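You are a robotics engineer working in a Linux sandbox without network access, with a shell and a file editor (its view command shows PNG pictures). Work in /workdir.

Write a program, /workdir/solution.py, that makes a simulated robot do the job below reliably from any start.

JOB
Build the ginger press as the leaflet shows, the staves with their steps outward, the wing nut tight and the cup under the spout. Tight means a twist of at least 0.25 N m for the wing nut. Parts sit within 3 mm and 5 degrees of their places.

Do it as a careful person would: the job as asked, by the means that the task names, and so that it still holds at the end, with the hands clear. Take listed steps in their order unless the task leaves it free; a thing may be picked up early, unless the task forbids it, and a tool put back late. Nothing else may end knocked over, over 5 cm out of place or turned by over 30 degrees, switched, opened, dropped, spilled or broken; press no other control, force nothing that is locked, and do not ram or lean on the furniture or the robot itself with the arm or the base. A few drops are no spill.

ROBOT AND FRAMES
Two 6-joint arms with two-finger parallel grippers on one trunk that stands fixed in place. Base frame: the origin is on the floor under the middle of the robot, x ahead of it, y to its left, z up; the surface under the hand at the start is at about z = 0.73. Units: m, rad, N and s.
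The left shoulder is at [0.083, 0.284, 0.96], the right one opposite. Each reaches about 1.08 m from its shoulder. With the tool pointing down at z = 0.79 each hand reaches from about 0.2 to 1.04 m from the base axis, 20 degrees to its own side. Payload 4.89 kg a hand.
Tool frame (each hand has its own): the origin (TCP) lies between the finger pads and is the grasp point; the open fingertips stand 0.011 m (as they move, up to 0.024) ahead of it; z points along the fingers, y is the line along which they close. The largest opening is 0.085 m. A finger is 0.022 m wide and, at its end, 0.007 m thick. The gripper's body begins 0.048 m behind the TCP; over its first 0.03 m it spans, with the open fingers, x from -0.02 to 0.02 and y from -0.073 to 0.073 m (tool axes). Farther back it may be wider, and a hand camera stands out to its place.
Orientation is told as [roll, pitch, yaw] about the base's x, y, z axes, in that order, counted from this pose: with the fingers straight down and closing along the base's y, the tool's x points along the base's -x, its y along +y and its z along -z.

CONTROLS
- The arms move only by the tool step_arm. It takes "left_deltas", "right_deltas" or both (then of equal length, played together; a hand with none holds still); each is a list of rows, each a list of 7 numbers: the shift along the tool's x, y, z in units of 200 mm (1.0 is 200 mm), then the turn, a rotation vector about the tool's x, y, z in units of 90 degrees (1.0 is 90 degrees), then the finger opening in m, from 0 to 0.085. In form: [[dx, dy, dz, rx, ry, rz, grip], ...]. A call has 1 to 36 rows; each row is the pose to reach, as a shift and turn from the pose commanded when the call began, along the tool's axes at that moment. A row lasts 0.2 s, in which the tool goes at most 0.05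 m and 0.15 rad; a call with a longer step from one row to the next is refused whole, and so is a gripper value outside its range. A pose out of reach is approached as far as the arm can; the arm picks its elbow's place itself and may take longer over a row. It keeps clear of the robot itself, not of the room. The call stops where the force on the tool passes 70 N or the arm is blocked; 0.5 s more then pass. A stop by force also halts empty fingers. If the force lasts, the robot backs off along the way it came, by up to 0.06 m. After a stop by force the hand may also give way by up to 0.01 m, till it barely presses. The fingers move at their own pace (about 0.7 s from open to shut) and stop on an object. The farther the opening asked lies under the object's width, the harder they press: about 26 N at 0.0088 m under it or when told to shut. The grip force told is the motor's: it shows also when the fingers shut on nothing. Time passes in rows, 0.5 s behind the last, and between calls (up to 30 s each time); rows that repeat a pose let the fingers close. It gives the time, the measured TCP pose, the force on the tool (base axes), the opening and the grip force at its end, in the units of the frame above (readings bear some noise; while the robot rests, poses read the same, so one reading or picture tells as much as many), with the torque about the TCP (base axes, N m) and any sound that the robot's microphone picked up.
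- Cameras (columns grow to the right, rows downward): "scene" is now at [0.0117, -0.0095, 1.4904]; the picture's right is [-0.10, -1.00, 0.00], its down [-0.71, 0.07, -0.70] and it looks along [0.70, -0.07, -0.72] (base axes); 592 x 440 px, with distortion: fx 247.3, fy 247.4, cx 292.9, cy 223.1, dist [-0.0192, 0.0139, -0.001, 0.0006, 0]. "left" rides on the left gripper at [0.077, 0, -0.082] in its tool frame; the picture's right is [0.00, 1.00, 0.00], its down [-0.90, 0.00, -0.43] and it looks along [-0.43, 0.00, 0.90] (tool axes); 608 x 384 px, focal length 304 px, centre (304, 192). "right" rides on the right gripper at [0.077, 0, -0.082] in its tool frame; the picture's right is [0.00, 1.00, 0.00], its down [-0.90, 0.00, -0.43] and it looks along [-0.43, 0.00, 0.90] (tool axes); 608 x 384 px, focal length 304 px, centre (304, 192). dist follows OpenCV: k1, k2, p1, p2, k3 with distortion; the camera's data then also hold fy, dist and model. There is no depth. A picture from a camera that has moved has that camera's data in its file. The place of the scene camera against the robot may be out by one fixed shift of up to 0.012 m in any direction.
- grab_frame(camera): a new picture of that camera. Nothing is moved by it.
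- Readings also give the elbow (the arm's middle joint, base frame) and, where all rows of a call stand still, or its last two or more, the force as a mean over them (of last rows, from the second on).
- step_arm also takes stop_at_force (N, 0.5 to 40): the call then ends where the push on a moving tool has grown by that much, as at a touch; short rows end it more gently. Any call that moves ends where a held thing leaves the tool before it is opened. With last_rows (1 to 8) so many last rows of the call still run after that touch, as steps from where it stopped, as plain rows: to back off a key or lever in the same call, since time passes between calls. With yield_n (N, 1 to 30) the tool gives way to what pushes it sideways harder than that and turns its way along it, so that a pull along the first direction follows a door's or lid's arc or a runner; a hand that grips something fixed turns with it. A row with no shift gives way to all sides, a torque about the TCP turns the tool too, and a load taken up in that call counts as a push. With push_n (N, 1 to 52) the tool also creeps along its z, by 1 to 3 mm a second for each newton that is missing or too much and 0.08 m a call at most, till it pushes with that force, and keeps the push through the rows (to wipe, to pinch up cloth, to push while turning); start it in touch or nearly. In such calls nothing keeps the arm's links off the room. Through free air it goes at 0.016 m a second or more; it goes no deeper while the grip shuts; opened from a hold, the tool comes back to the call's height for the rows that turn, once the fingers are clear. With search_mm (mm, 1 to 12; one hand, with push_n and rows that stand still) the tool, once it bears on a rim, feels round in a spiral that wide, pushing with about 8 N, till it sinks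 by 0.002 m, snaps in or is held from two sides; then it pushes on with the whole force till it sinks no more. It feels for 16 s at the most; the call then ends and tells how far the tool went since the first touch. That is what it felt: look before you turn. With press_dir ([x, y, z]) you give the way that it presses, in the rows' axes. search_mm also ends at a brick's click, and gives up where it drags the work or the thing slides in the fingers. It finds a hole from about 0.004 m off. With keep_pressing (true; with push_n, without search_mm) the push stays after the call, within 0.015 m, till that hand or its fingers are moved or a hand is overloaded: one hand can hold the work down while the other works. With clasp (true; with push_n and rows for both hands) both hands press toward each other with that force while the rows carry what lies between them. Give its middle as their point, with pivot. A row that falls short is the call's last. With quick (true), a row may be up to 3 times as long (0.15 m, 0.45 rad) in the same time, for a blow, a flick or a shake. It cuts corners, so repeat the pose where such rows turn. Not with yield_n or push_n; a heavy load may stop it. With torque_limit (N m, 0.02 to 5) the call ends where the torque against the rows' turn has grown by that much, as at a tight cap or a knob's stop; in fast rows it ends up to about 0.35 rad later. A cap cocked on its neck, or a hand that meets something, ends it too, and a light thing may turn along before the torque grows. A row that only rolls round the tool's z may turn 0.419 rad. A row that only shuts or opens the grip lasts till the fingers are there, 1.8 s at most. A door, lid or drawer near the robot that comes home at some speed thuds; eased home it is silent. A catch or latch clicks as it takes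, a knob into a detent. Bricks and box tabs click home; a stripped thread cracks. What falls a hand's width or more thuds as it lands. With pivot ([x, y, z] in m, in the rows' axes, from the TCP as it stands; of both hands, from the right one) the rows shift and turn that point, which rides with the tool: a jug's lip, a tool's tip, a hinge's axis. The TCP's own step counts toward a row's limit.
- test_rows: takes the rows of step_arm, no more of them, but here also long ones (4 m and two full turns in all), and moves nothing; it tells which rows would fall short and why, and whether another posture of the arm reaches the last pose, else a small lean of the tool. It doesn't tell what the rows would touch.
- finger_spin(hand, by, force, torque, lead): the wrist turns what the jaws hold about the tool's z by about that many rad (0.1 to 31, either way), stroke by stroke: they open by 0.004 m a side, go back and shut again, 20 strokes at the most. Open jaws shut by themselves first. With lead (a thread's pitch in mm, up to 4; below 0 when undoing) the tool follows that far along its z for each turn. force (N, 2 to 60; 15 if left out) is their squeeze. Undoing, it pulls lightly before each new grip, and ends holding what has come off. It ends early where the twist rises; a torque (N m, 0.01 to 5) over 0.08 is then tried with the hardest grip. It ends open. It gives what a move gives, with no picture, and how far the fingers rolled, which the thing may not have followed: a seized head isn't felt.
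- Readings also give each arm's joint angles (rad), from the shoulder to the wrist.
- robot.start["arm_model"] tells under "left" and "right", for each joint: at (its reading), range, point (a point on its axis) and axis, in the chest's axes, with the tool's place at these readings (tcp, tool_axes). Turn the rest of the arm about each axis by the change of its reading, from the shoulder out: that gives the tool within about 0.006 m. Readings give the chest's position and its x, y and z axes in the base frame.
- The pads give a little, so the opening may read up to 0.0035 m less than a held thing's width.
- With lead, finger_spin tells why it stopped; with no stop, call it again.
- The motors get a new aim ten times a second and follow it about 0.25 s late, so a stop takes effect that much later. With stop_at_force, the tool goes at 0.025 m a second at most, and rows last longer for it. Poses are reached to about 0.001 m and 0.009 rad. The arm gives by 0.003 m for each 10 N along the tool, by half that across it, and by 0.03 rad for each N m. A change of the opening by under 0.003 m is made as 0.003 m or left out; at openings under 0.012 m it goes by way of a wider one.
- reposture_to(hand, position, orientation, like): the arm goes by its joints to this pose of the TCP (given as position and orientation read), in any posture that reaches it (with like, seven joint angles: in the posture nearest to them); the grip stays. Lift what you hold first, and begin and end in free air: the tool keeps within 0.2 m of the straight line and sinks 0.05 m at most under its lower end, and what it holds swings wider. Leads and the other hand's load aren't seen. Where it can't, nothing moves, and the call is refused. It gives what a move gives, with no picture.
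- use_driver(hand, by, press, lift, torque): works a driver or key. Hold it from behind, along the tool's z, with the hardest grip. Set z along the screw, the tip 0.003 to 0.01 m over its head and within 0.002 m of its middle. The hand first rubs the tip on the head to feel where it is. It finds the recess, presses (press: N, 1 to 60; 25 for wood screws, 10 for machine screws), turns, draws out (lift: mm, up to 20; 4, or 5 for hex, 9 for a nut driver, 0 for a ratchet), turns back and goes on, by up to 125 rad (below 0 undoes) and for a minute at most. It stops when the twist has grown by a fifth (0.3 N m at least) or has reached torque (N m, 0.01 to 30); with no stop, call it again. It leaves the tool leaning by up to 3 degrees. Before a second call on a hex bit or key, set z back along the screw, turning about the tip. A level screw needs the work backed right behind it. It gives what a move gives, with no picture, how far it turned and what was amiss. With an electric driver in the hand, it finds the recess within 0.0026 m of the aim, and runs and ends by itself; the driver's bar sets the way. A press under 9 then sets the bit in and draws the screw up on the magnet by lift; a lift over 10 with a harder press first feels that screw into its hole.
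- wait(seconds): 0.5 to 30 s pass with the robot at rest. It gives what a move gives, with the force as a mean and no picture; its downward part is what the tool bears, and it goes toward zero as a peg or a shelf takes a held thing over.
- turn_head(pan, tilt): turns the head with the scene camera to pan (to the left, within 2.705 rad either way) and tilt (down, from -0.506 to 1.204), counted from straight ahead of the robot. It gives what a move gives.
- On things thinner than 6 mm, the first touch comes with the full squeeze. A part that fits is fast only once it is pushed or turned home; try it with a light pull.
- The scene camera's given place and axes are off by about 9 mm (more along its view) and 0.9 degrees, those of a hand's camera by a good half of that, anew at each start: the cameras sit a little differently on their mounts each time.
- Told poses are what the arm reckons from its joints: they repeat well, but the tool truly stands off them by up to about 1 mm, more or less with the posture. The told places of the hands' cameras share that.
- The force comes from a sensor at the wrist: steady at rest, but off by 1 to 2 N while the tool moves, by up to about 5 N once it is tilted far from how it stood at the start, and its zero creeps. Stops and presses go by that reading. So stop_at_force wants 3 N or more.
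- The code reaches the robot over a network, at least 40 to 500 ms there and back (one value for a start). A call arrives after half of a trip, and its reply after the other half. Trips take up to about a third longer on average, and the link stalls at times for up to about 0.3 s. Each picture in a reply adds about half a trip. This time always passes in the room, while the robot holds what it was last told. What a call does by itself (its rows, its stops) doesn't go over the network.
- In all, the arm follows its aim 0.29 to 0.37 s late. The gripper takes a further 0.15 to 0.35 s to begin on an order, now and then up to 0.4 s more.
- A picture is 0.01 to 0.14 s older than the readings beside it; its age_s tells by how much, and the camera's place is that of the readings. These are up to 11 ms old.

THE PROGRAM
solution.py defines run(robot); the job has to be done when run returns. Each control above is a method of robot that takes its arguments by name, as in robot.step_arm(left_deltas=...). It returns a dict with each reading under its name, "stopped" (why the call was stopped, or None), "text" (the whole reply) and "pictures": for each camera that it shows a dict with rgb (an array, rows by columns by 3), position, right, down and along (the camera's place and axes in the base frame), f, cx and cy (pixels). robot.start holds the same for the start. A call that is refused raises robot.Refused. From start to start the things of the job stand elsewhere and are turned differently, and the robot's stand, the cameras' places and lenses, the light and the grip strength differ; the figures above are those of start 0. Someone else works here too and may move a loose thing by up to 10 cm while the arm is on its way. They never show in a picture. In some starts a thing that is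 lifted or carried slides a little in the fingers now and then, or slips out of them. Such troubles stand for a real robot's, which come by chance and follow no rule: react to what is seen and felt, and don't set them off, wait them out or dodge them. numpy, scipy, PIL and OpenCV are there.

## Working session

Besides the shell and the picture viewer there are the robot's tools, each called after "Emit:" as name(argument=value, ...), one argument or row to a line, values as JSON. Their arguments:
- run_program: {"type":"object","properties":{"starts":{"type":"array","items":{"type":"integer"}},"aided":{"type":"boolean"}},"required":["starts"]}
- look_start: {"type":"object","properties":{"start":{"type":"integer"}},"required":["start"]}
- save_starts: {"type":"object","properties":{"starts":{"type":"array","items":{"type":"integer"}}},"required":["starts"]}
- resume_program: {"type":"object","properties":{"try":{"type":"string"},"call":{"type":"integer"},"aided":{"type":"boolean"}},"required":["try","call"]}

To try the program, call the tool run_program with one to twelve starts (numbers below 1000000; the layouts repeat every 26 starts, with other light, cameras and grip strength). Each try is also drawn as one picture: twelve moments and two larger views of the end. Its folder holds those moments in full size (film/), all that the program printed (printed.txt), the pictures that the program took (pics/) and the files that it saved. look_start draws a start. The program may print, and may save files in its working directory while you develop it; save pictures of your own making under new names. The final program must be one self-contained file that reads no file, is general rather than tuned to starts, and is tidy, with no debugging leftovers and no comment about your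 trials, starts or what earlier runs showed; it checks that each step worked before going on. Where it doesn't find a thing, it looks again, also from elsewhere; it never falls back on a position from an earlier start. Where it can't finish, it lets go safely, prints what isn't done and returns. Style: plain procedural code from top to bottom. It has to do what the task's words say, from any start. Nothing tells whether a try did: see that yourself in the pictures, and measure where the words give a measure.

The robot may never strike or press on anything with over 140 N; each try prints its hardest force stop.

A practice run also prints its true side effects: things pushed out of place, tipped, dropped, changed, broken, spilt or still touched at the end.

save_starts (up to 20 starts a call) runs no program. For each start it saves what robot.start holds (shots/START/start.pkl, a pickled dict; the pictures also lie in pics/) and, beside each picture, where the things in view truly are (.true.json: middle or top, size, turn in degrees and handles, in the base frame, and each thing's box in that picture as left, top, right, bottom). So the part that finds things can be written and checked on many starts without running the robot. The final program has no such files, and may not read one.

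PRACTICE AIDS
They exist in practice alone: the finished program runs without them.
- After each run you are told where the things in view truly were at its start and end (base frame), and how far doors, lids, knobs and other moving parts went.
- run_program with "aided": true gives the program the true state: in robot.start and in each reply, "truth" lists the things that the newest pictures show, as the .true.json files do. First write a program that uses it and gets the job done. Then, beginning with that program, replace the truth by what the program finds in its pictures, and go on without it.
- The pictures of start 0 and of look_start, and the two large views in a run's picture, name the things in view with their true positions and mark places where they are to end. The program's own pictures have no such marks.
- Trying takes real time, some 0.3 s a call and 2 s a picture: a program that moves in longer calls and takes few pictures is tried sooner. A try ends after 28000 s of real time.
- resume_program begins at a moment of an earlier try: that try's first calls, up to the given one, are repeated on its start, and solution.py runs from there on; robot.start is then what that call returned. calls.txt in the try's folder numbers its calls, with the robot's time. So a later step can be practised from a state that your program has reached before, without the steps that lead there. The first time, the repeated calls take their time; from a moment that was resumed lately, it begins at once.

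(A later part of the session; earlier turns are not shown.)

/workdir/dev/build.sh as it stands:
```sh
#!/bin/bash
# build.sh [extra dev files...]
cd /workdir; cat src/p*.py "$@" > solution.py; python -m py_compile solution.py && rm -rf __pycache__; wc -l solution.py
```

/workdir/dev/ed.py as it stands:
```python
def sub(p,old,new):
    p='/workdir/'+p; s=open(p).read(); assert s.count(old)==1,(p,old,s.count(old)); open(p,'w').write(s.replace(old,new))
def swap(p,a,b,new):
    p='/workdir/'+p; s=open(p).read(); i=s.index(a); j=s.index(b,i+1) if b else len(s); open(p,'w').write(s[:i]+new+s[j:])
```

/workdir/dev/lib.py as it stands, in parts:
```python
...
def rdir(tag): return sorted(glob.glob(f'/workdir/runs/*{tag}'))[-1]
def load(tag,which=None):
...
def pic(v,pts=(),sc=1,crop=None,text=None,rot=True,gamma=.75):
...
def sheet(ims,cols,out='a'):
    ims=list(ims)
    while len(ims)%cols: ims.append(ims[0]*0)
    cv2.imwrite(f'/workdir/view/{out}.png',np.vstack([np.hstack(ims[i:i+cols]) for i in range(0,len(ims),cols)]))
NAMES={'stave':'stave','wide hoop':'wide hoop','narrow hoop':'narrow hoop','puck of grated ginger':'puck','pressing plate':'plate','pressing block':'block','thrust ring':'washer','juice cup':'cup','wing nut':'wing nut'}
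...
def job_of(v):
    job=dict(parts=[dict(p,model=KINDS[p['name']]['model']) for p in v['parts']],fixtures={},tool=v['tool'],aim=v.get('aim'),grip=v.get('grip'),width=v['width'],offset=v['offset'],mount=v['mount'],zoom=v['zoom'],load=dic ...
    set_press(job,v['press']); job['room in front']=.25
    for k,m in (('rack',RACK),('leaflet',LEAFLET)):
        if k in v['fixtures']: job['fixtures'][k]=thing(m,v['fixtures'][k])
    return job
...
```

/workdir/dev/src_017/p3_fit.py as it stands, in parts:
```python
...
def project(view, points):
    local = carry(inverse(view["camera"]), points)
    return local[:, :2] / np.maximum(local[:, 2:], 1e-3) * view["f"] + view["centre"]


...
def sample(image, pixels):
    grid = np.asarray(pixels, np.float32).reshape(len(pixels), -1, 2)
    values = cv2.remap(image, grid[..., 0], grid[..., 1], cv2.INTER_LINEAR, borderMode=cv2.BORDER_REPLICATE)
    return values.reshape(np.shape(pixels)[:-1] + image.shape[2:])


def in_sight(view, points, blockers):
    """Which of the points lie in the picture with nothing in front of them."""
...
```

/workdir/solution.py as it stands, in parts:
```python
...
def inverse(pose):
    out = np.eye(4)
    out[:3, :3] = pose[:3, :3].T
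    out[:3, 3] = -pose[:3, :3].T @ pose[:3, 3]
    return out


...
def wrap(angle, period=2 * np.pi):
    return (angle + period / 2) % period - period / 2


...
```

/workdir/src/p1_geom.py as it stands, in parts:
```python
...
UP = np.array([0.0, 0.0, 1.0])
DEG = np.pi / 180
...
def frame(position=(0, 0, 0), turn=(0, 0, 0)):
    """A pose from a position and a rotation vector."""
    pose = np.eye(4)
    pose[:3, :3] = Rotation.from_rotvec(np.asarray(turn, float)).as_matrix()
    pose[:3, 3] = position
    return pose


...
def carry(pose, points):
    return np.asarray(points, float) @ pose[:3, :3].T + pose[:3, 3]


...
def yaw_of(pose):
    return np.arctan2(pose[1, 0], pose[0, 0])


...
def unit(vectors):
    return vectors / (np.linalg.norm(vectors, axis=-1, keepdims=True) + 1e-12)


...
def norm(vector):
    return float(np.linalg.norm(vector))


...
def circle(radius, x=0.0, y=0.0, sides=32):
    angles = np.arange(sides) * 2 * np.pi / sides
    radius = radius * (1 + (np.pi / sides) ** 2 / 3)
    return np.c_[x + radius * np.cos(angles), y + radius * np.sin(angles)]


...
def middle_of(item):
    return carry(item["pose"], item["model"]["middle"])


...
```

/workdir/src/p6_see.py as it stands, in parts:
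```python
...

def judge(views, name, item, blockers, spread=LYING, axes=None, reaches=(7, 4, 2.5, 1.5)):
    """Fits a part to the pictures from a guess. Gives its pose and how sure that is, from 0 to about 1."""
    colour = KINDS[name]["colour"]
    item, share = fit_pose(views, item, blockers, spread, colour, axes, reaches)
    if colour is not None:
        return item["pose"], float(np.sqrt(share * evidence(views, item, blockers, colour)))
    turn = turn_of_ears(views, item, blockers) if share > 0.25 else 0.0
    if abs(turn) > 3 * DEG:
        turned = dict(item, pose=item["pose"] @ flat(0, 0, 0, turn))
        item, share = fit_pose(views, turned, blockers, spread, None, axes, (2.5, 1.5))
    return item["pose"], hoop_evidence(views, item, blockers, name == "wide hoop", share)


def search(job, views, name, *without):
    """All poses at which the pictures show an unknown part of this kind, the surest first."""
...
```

```bash
cd /workdir && python3 - <<'E'
exec(open('/workdir/dev/ed.py').read())
sub('src/p6_see.py','''def judge(views''','''def right_way_round(views, cup, blockers):
    """The cup as posed or end for end, whichever suits the pictures: only at its open end does the rim outshine the inside."""
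    height, votes = cup["model"]["high"][2], 0.0
    for view in views:
        facing = unit(view["camera"][:3, 3] - middle_of(cup)) @ cup["pose"][:3, 2]
        rim, inside = (carry(cup["pose"], np.c_[circle(radius), np.full(32, height * (facing > 0))]) for radius in (0.0228, 0.0195))
        seen = in_sight(view, rim, blockers) & in_sight(view, inside, blockers)
        if abs(facing) > 0.3 and seen.sum() > 16:
            rim, inside = (sample(view["rgb"], project(view, points[seen])).max(1) + 8 for points in (rim, inside))
            votes += np.sign(facing) * np.clip(np.median(np.log(rim / inside)) - 0.2, -0.2, 0.2)
    return cup if votes >= 0 else dict(cup, pose=cup["pose"] @ frame(height * UP, (np.pi, 0, 0)))


def judge(views''')
sub('src/p6_see.py','''    if colour is not None:
        return item["pose"], float(''','''    if name == "cup":
        item = right_way_round(views, item, blockers)
    if colour is not None:
        return item["pose"], float(''')
E
cat > /tmp/q.py <<'E'
exec(open('/workdir/dev/lib.py').read())
ims=[]
for tag in ('019_start0','019_start1','019_start2','019_start6'):
    V=load(tag,['cup','screw','survey']); S=[v for v in V if v['tag']=='survey'][:8]
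    job=job_of(S[-1]); job['parts']=[]
    print(tag,[(p[:3,3].round(3).tolist(),p[2,2].round(2)) for p in search(job,S,'cup')])
    c=[v for v in V if v['tag']=='cup' and v['hand']=='left'] ; sc=[v for v in V if v['tag']=='screw']
    for v in (sc[-1],c[-1] if c else V[-1]):
        ims.append(pic(v,sc=1.7,crop=(*project(v,v['press'][None,:3,3]+[0,0,.05])[0],280,280)))
sheet(ims,4)
E
python3 /tmp/q.py
```

```text
019_start0 [([0.65, -0.324, 0.73], np.float64(1.0))]
019_start1 [([0.919, -0.357, 0.73], np.float64(1.0))]
019_start2 [([0.894, -0.341, 0.73], np.float64(1.0))]
019_start6 [([0.8, -0.464, 0.73], np.float64(1.0))]
```

View /workdir/view/a.png

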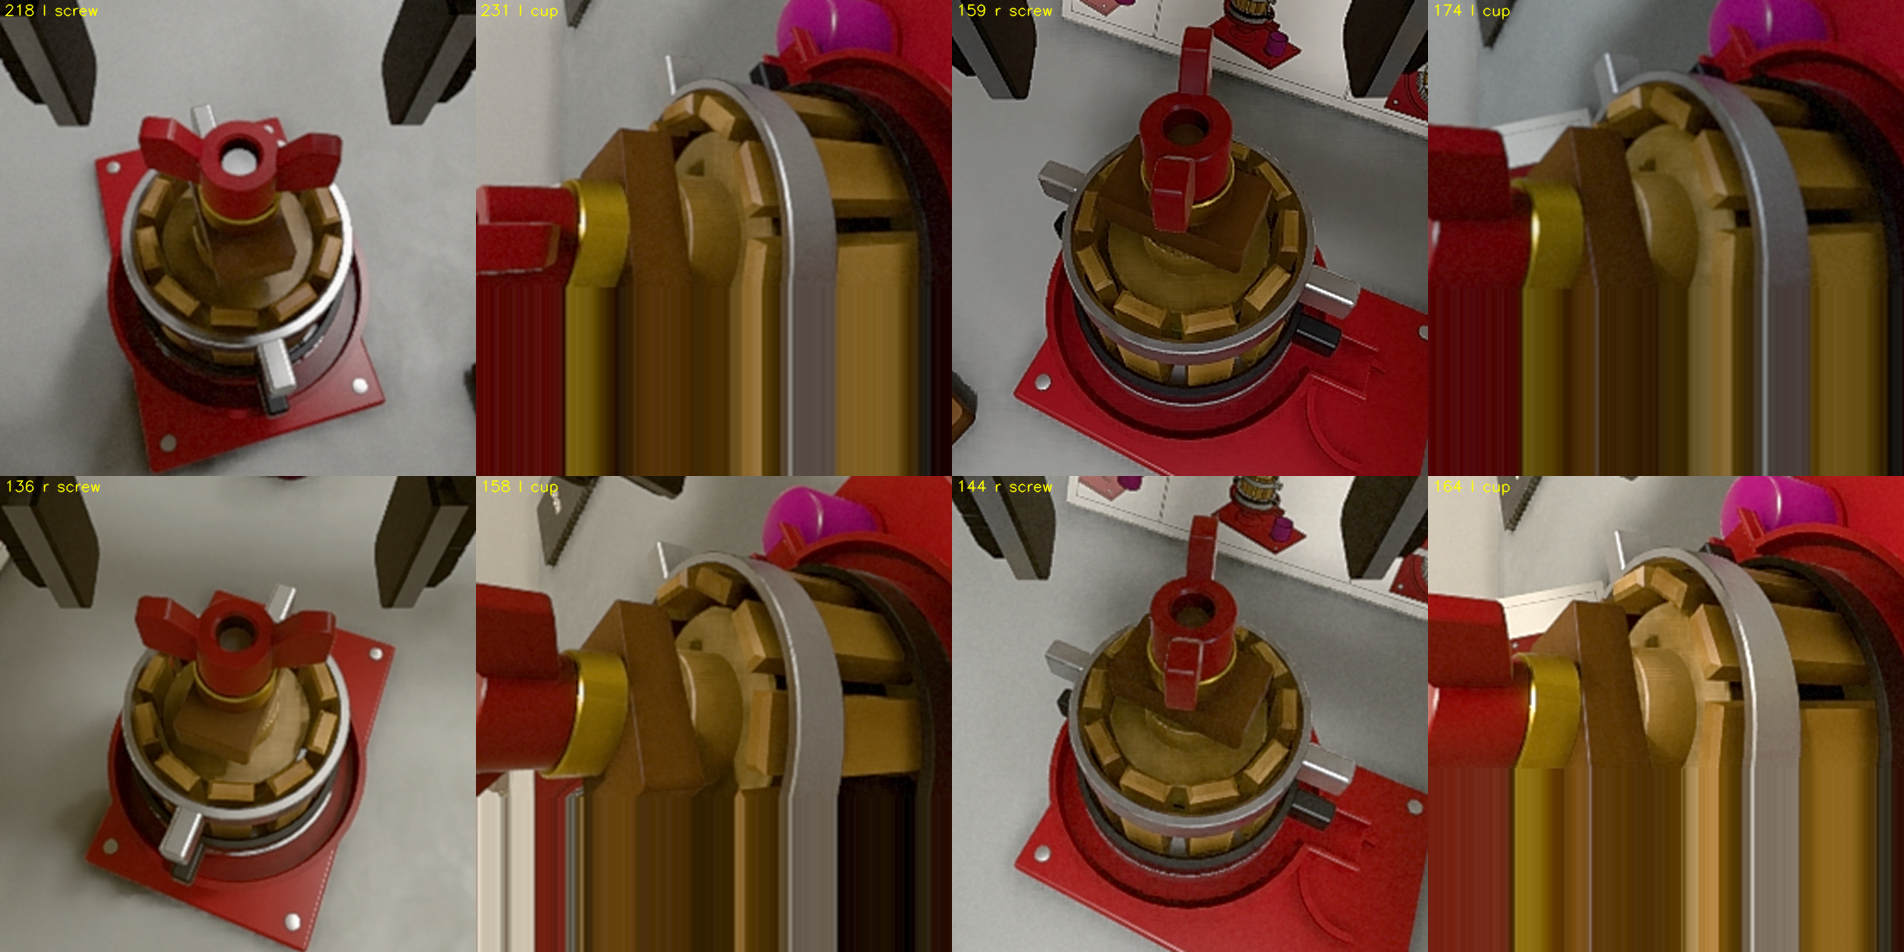

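View /workdir/runs/019_start1/film.png

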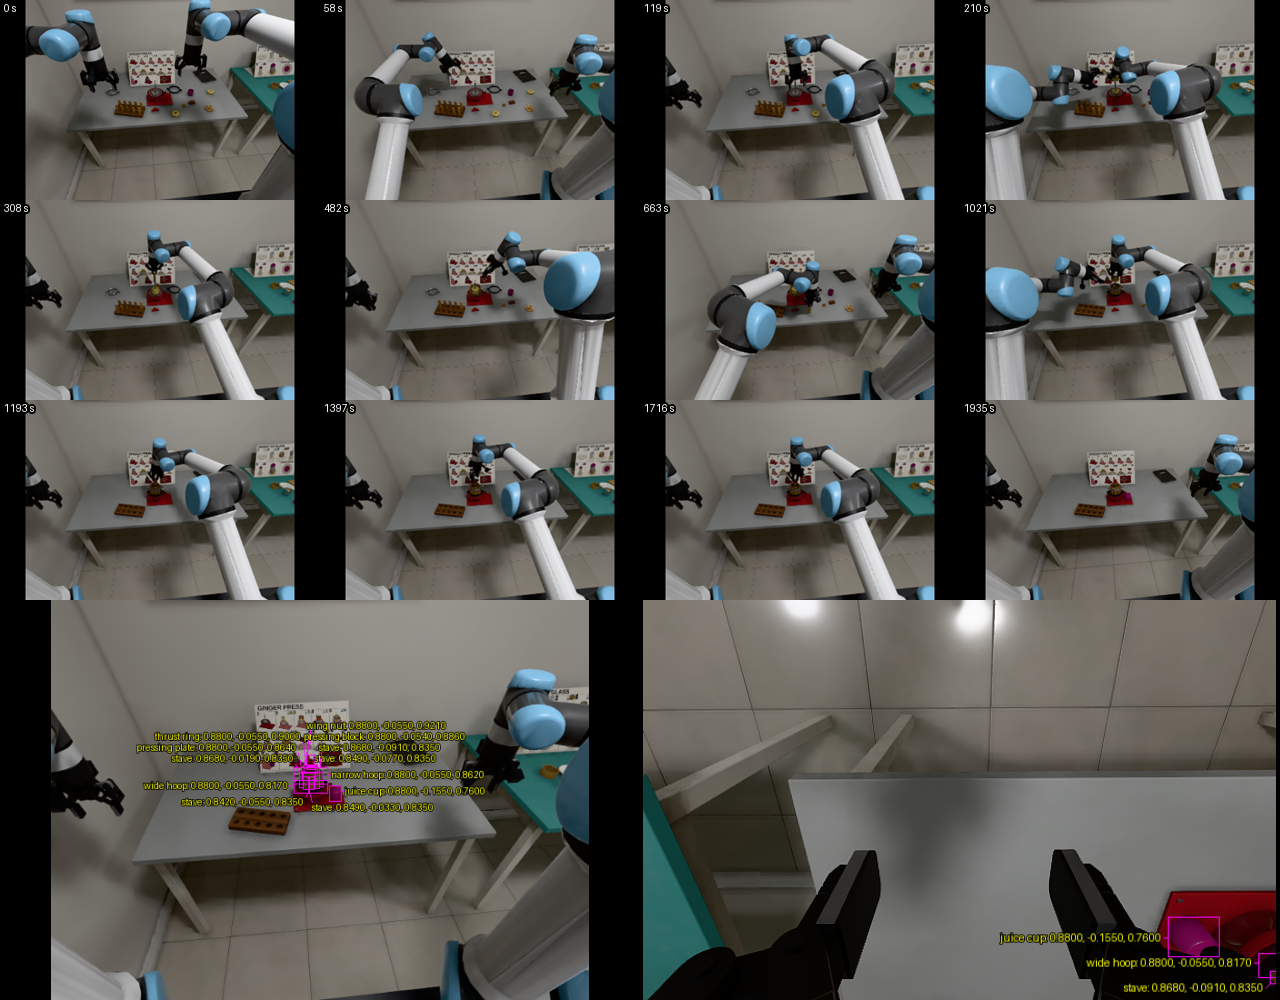

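```bash
cd /workdir && cat > /tmp/q.py <<'E'
exec(open('/workdir/dev/lib.py').read())
ims=[]
for tag in ('019_start1','019_start6'):
    for name in ('plate','washer','block','puck'):
        v=load(tag,[name])[0]; it=min([p for p in job_of(v)['parts'] if p['name']==name],key=lambda p:norm(middle_of(p)-v['camera'][:3,3]))
        ims.append(pic(v,sc=2.4,crop=(*project(v,middle_of(it)[None])[0],190,190),gamma=.6))
sheet(ims,4)
E
python3 /tmp/q.py; python3 - <<'E'
import json
for t in json.load(open('/workdir/shots/1/pics/000_scene.true.json'))['things'][:40]:
    if t['name']!='stave': print(t)
E
```

```text
{'name': 'wide hoop', 'centre': [0.994, -0.231, 0.737], 'size': [0.099, 0.135, 0.015], 'yaw': 165.0, 'tilt': 0, 'foot_top_z': [0.73, 0.745], 'box': [311, 188, 344, 206]}
{'name': 'narrow hoop', 'centre': [1.018, 0.316, 0.737], 'size': [0.09, 0.126, 0.015], 'yaw': 173.0, 'tilt': 0, 'foot_top_z': [0.73, 0.745], 'box': [176, 194, 208, 211]}
{'name': 'puck of grated ginger', 'centre': [0.7, -0.189, 0.74], 'size': [0.057, 0.057, 0.02], 'yaw': 43.0, 'tilt': 0, 'foot_top_z': [0.73, 0.75], 'box': [322, 243, 339, 258]}
{'name': 'puck of grated ginger', 'centre': [0.925, -0.536, 0.74], 'size': [0.057, 0.057, 0.02], 'yaw': 15.0, 'tilt': 0, 'foot_top_z': [0.73, 0.75], 'box': [399, 196, 414, 208]}
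{'name': 'pressing plate', 'centre': [0.731, -0.459, 0.744], 'size': [0.06, 0.06, 0.028], 'yaw': -173.0, 'tilt': 0, 'foot_top_z': [0.73, 0.758], 'box': [395, 231, 414, 246]}
{'name': 'pressing block', 'centre': [0.812, -0.342, 0.738], 'size': [0.05, 0.028, 0.016], 'yaw': -80.0, 'tilt': 0, 'foot_top_z': [0.73, 0.746], 'box': [358, 220, 374, 230]}
```

View /workdir/view/a.png

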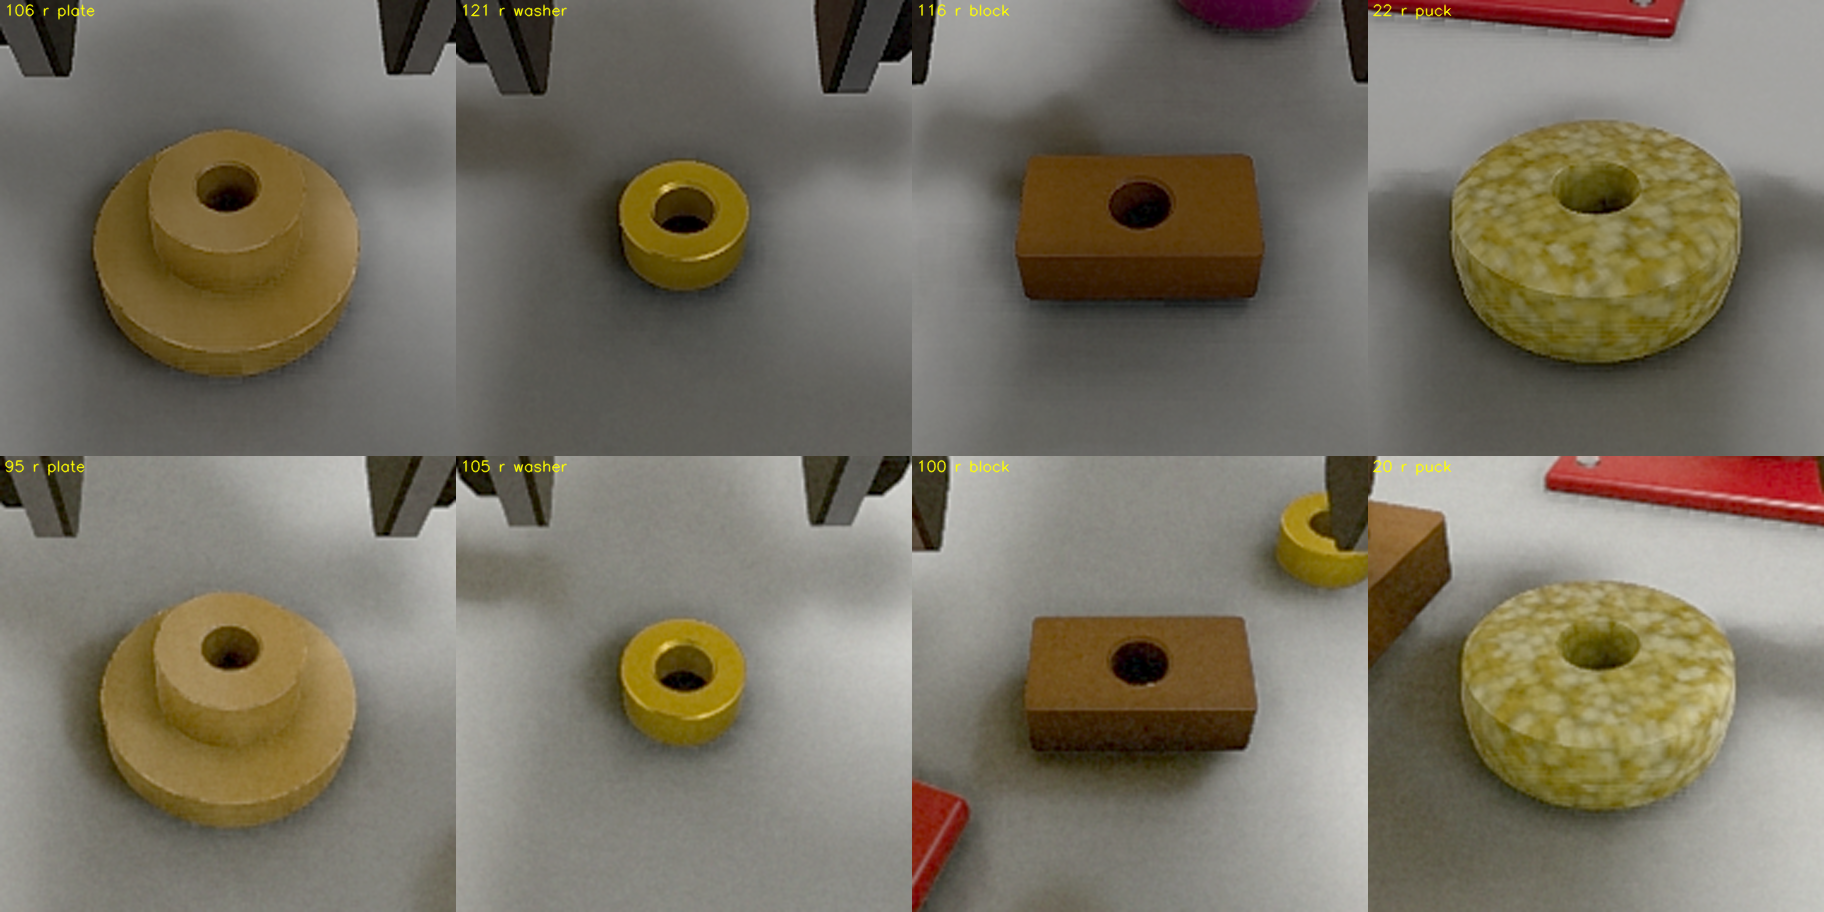

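```bash
cd /workdir && cat > /tmp/q.py <<'E'
exec(open('/workdir/dev/lib.py').read())
V=[]
with open(rdir('019_start1')+'/views.pkl','rb') as f:
    while True:
        try: V.append(pickle.load(f))
        except EOFError: break
for v in V[-2:]:
    print(v['n'],v['hand'])
    for t in v['truth']: print('  ',{k:x for k,x in t.items() if k not in('box','size')})
print(V[-1]['press'][:3,3],yaw_of(V[-1]['press'])/DEG)
E
python3 /tmp/q.py | cut -c1-170
```

```text
174 left
   {'name': 'stave', 'centre': [0.911, -0.033, 0.835], 'yaw': 36.0, 'tilt': 0, 'foot_top_z': [0.796, 0.874]}
   {'name': 'stave', 'centre': [0.892, -0.019, 0.835], 'yaw': 72.0, 'tilt': 0, 'foot_top_z': [0.796, 0.874]}
   {'name': 'stave', 'centre': [0.892, -0.091, 0.835], 'yaw': -72.0, 'tilt': 0, 'foot_top_z': [0.796, 0.874]}
   {'name': 'stave', 'centre': [0.918, -0.055, 0.835], 'yaw': 0.0, 'tilt': 0, 'foot_top_z': [0.796, 0.874]}
   {'name': 'stave', 'centre': [0.91, -0.077, 0.835], 'yaw': -36.0, 'tilt': 0, 'foot_top_z': [0.796, 0.874]}
   {'name': 'stave', 'centre': [0.842, -0.055, 0.835], 'yaw': -180.0, 'tilt': 0, 'foot_top_z': [0.796, 0.874]}
   {'name': 'stave', 'centre': [0.849, -0.033, 0.835], 'yaw': 144.0, 'tilt': 0, 'foot_top_z': [0.796, 0.874]}
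   {'name': 'stave', 'centre': [0.849, -0.077, 0.835], 'yaw': -144.0, 'tilt': 0, 'foot_top_z': [0.796, 0.874]}
   {'name': 'stave', 'centre': [0.868, -0.019, 0.835], 'yaw': 108.0, 'tilt': 0, 'foot_top_z': [0.796, 0.874]}
   {'name': 'stave', 'centre': [0.868, -0.091, 0.835], 'yaw': -108.0, 'tilt': 0, 'foot_top_z': [0.796, 0.874]}
   {'name': 'wide hoop', 'centre': [0.88, -0.055, 0.817], 'yaw': 180.0, 'tilt': 0, 'foot_top_z': [0.81, 0.825]}
   {'name': 'narrow hoop', 'centre': [0.88, -0.055, 0.862], 'yaw': 0.0, 'tilt': 0, 'foot_top_z': [0.854, 0.869]}
   {'name': 'puck of grated ginger', 'centre': [0.879, -0.056, 0.82], 'yaw': 46.0, 'tilt': 0, 'foot_top_z': [0.81, 0.83]}
   {'name': 'puck of grated ginger', 'centre': [0.881, -0.055, 0.84], 'yaw': 39.0, 'tilt': 0, 'foot_top_z': [0.83, 0.85]}
   {'name': 'pressing plate', 'centre': [0.88, -0.055, 0.864], 'yaw': -142.0, 'tilt': 0, 'foot_top_z': [0.85, 0.878]}
   {'name': 'pressing block', 'centre': [0.88, -0.054, 0.886], 'yaw': -90.0, 'tilt': 0, 'foot_top_z': [0.878, 0.894]}
175 right
   {'name': 'stave', 'centre': [0.911, -0.033, 0.835], 'yaw': 36.0, 'tilt': 0, 'foot_top_z': [0.796, 0.874]}
   {'name': 'stave', 'centre': [0.892, -0.019, 0.835], 'yaw': 72.0, 'tilt': 0, 'foot_top_z': [0.796, 0.874]}
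   {'name': 'stave', 'centre': [0.892, -0.091, 0.835], 'yaw': -72.0, 'tilt': 0, 'foot_top_z': [0.796, 0.874]}
   {'name': 'stave', 'centre': [0.918, -0.055, 0.835], 'yaw': 0.0, 'tilt': 0, 'foot_top_z': [0.796, 0.874]}
   {'name': 'stave', 'centre': [0.91, -0.077, 0.835], 'yaw': -36.0, 'tilt': 0, 'foot_top_z': [0.796, 0.874]}
   {'name': 'stave', 'centre': [0.842, -0.055, 0.835], 'yaw': -180.0, 'tilt': 0, 'foot_top_z': [0.796, 0.874]}
   {'name': 'stave', 'centre': [0.849, -0.033, 0.835], 'yaw': 144.0, 'tilt': 0, 'foot_top_z': [0.796, 0.874]}
   {'name': 'stave', 'centre': [0.849, -0.077, 0.835], 'yaw': -144.0, 'tilt': 0, 'foot_top_z': [0.796, 0.874]}
   {'name': 'stave', 'centre': [0.868, -0.019, 0.835], 'yaw': 108.0, 'tilt': 0, 'foot_top_z': [0.796, 0.874]}
   {'name': 'stave', 'centre': [0.868, -0.091, 0.835], 'yaw': -108.0, 'tilt': 0, 'foot_top_z': [0.796, 0.874]}
   {'name': 'wide hoop', 'centre': [0.88, -0.055, 0.817], 'yaw': 180.0, 'tilt': 0, 'foot_top_z': [0.81, 0.825]}
   {'name': 'narrow hoop', 'centre': [0.88, -0.055, 0.862], 'yaw': 0.0, 'tilt': 0, 'foot_top_z': [0.854, 0.869]}
   {'name': 'puck of grated ginger', 'centre': [0.879, -0.056, 0.82], 'yaw': 46.0, 'tilt': 0, 'foot_top_z': [0.81, 0.83]}
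   {'name': 'puck of grated ginger', 'centre': [0.881, -0.055, 0.84], 'yaw': 39.0, 'tilt': 0, 'foot_top_z': [0.83, 0.85]}
   {'name': 'pressing plate', 'centre': [0.88, -0.055, 0.864], 'yaw': -142.0, 'tilt': 0, 'foot_top_z': [0.85, 0.878]}
   {'name': 'pressing block', 'centre': [0.88, -0.054, 0.886], 'yaw': -90.0, 'tilt': 0, 'foot_top_z': [0.878, 0.894]}
[ 0.88001034 -0.05496183  0.8094308 ] 0.0037382222839708007
```

```bash
cd /workdir && cat > dev/audit.py <<'E'
# audit.py RUNNO: last truth vs places; sheet of last nut and cup pictures
exec(open('/workdir/dev/lib.py').read())
ims=[]
for d in sorted(glob.glob(f'/workdir/runs/{sys.argv[1]}_start*'),key=lambda d:int(d.split('start')[-1])):
    tag=d.split('/')[-1]; V=[]
    try:
        with open(d+'/views.pkl','rb') as f:
            while True: V.append(pickle.load(f))
    except (EOFError,FileNotFoundError): pass
    if not V: continue
    P=V[-1]['press']; T=next((v['truth'] for v in V[::-1] if v['truth'] and sum(t['name'] in NAMES for t in v['truth'])>=16),None); bad=[]
    Z={'stave':[.025],'wide hoop':[.007],'narrow hoop':[.052],'puck':[.01,.03],'plate':[.054],'block':[.076]}
    for t in T or ():
        n=NAMES.get(t['name'])
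        if n not in Z: continue
        c=carry(inverse(P),t['centre']); r=np.hypot(*c[:2]); dz=min(abs(c[2]-z) for z in Z[n]); yaw=t['yaw']*DEG-yaw_of(P)
        dy=wrap(yaw-np.arctan2(c[1],c[0])) if n=='stave' else wrap(yaw,np.pi) if 'hoop' in n else wrap(yaw-np.pi/2,np.pi) if n=='block' else 0
        dr=abs(r-.038) if n=='stave' else r; tilt=t['tilt'] if n in('stave','plate') else min(t['tilt'],180-t['tilt'])
        if dr>.0024 or dz>.002 or abs(dy)>3*DEG or tilt>2: bad.append(f"{n} dr{dr*1e3:.1f} dz{dz*1e3:.1f} yaw{dy/DEG:.0f} tilt{t['tilt']}")
    print(tag,'no truth' if not T else bad[:4] or 'ok')
    for name,at in (('screw',(0,0,.07)),('cup',(0,-.085,-.04))):
        c=[v for v in V if v['tag']==name] or V
        v=load(tag,[c[-1]['n']])[0]; u=np.clip(project(v,carry(P,[at]))[0],(110,110),(498,274)); ims.append(pic(v,sc=1.1,crop=(*u,220,220),text=tag[4:]+' '+str(v['tag'])))
sheet(ims,8)
E
export OMP_NUM_THREADS=1; python3 dev/audit.py 019; (python3 dev/mock.py 018_start5 & python3 dev/mock.py 018_start4 0.15 3; wait) | cut -c1-900; dev/build.sh dev/dbg.py; python3 -m pyflakes solution.py 2>&1 | head
```

```text
019_start0 ok
019_start1 ok
019_start2 ok
019_start6 ok
019_start7 ['stave dr338.7 dz61.2 yaw-115 tilt0', 'stave dr300.5 dz61.2 yaw-117 tilt0', 'stave dr78.0 dz829.2 yaw166 tilt90', 'stave dr228.7 dz61.2 yaw-126 tilt0']
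019_start20 ['stave dr1.2 dz0.1 yaw-3 tilt0']
018_start5 130s ['DONE 607.4'] relays 3 noobs 0 risk p46 p36 s46 s24 s42 s24 s32 s57 s39 s53 s23 s33 w45 n69 p33 b66 w41 w8 w42 c6 c17 c16 sum 798 slowest route 2.1
018_start4 336s ['puck slipped out of the right hand', 'stave slipped out of the right hand', 'stave slipped out of the right hand', 'stave slipped out of the right hand', 'stave slipped out of the right hand', 'stave slipped out of the left hand', 'stave slipped out of the left hand', "  shove ('left', [0.673, 0.256, 0.758], [-0.018, -0.066])", 'SETBACK there was no room to take the stave', 'wide hoop slipped out of the left hand', 'DONE 958.2'] relays 7 noobs 0 risk  sum 1404 slowest route 6.1
2354 solution.py
python3.13: No module named pyflakes
```

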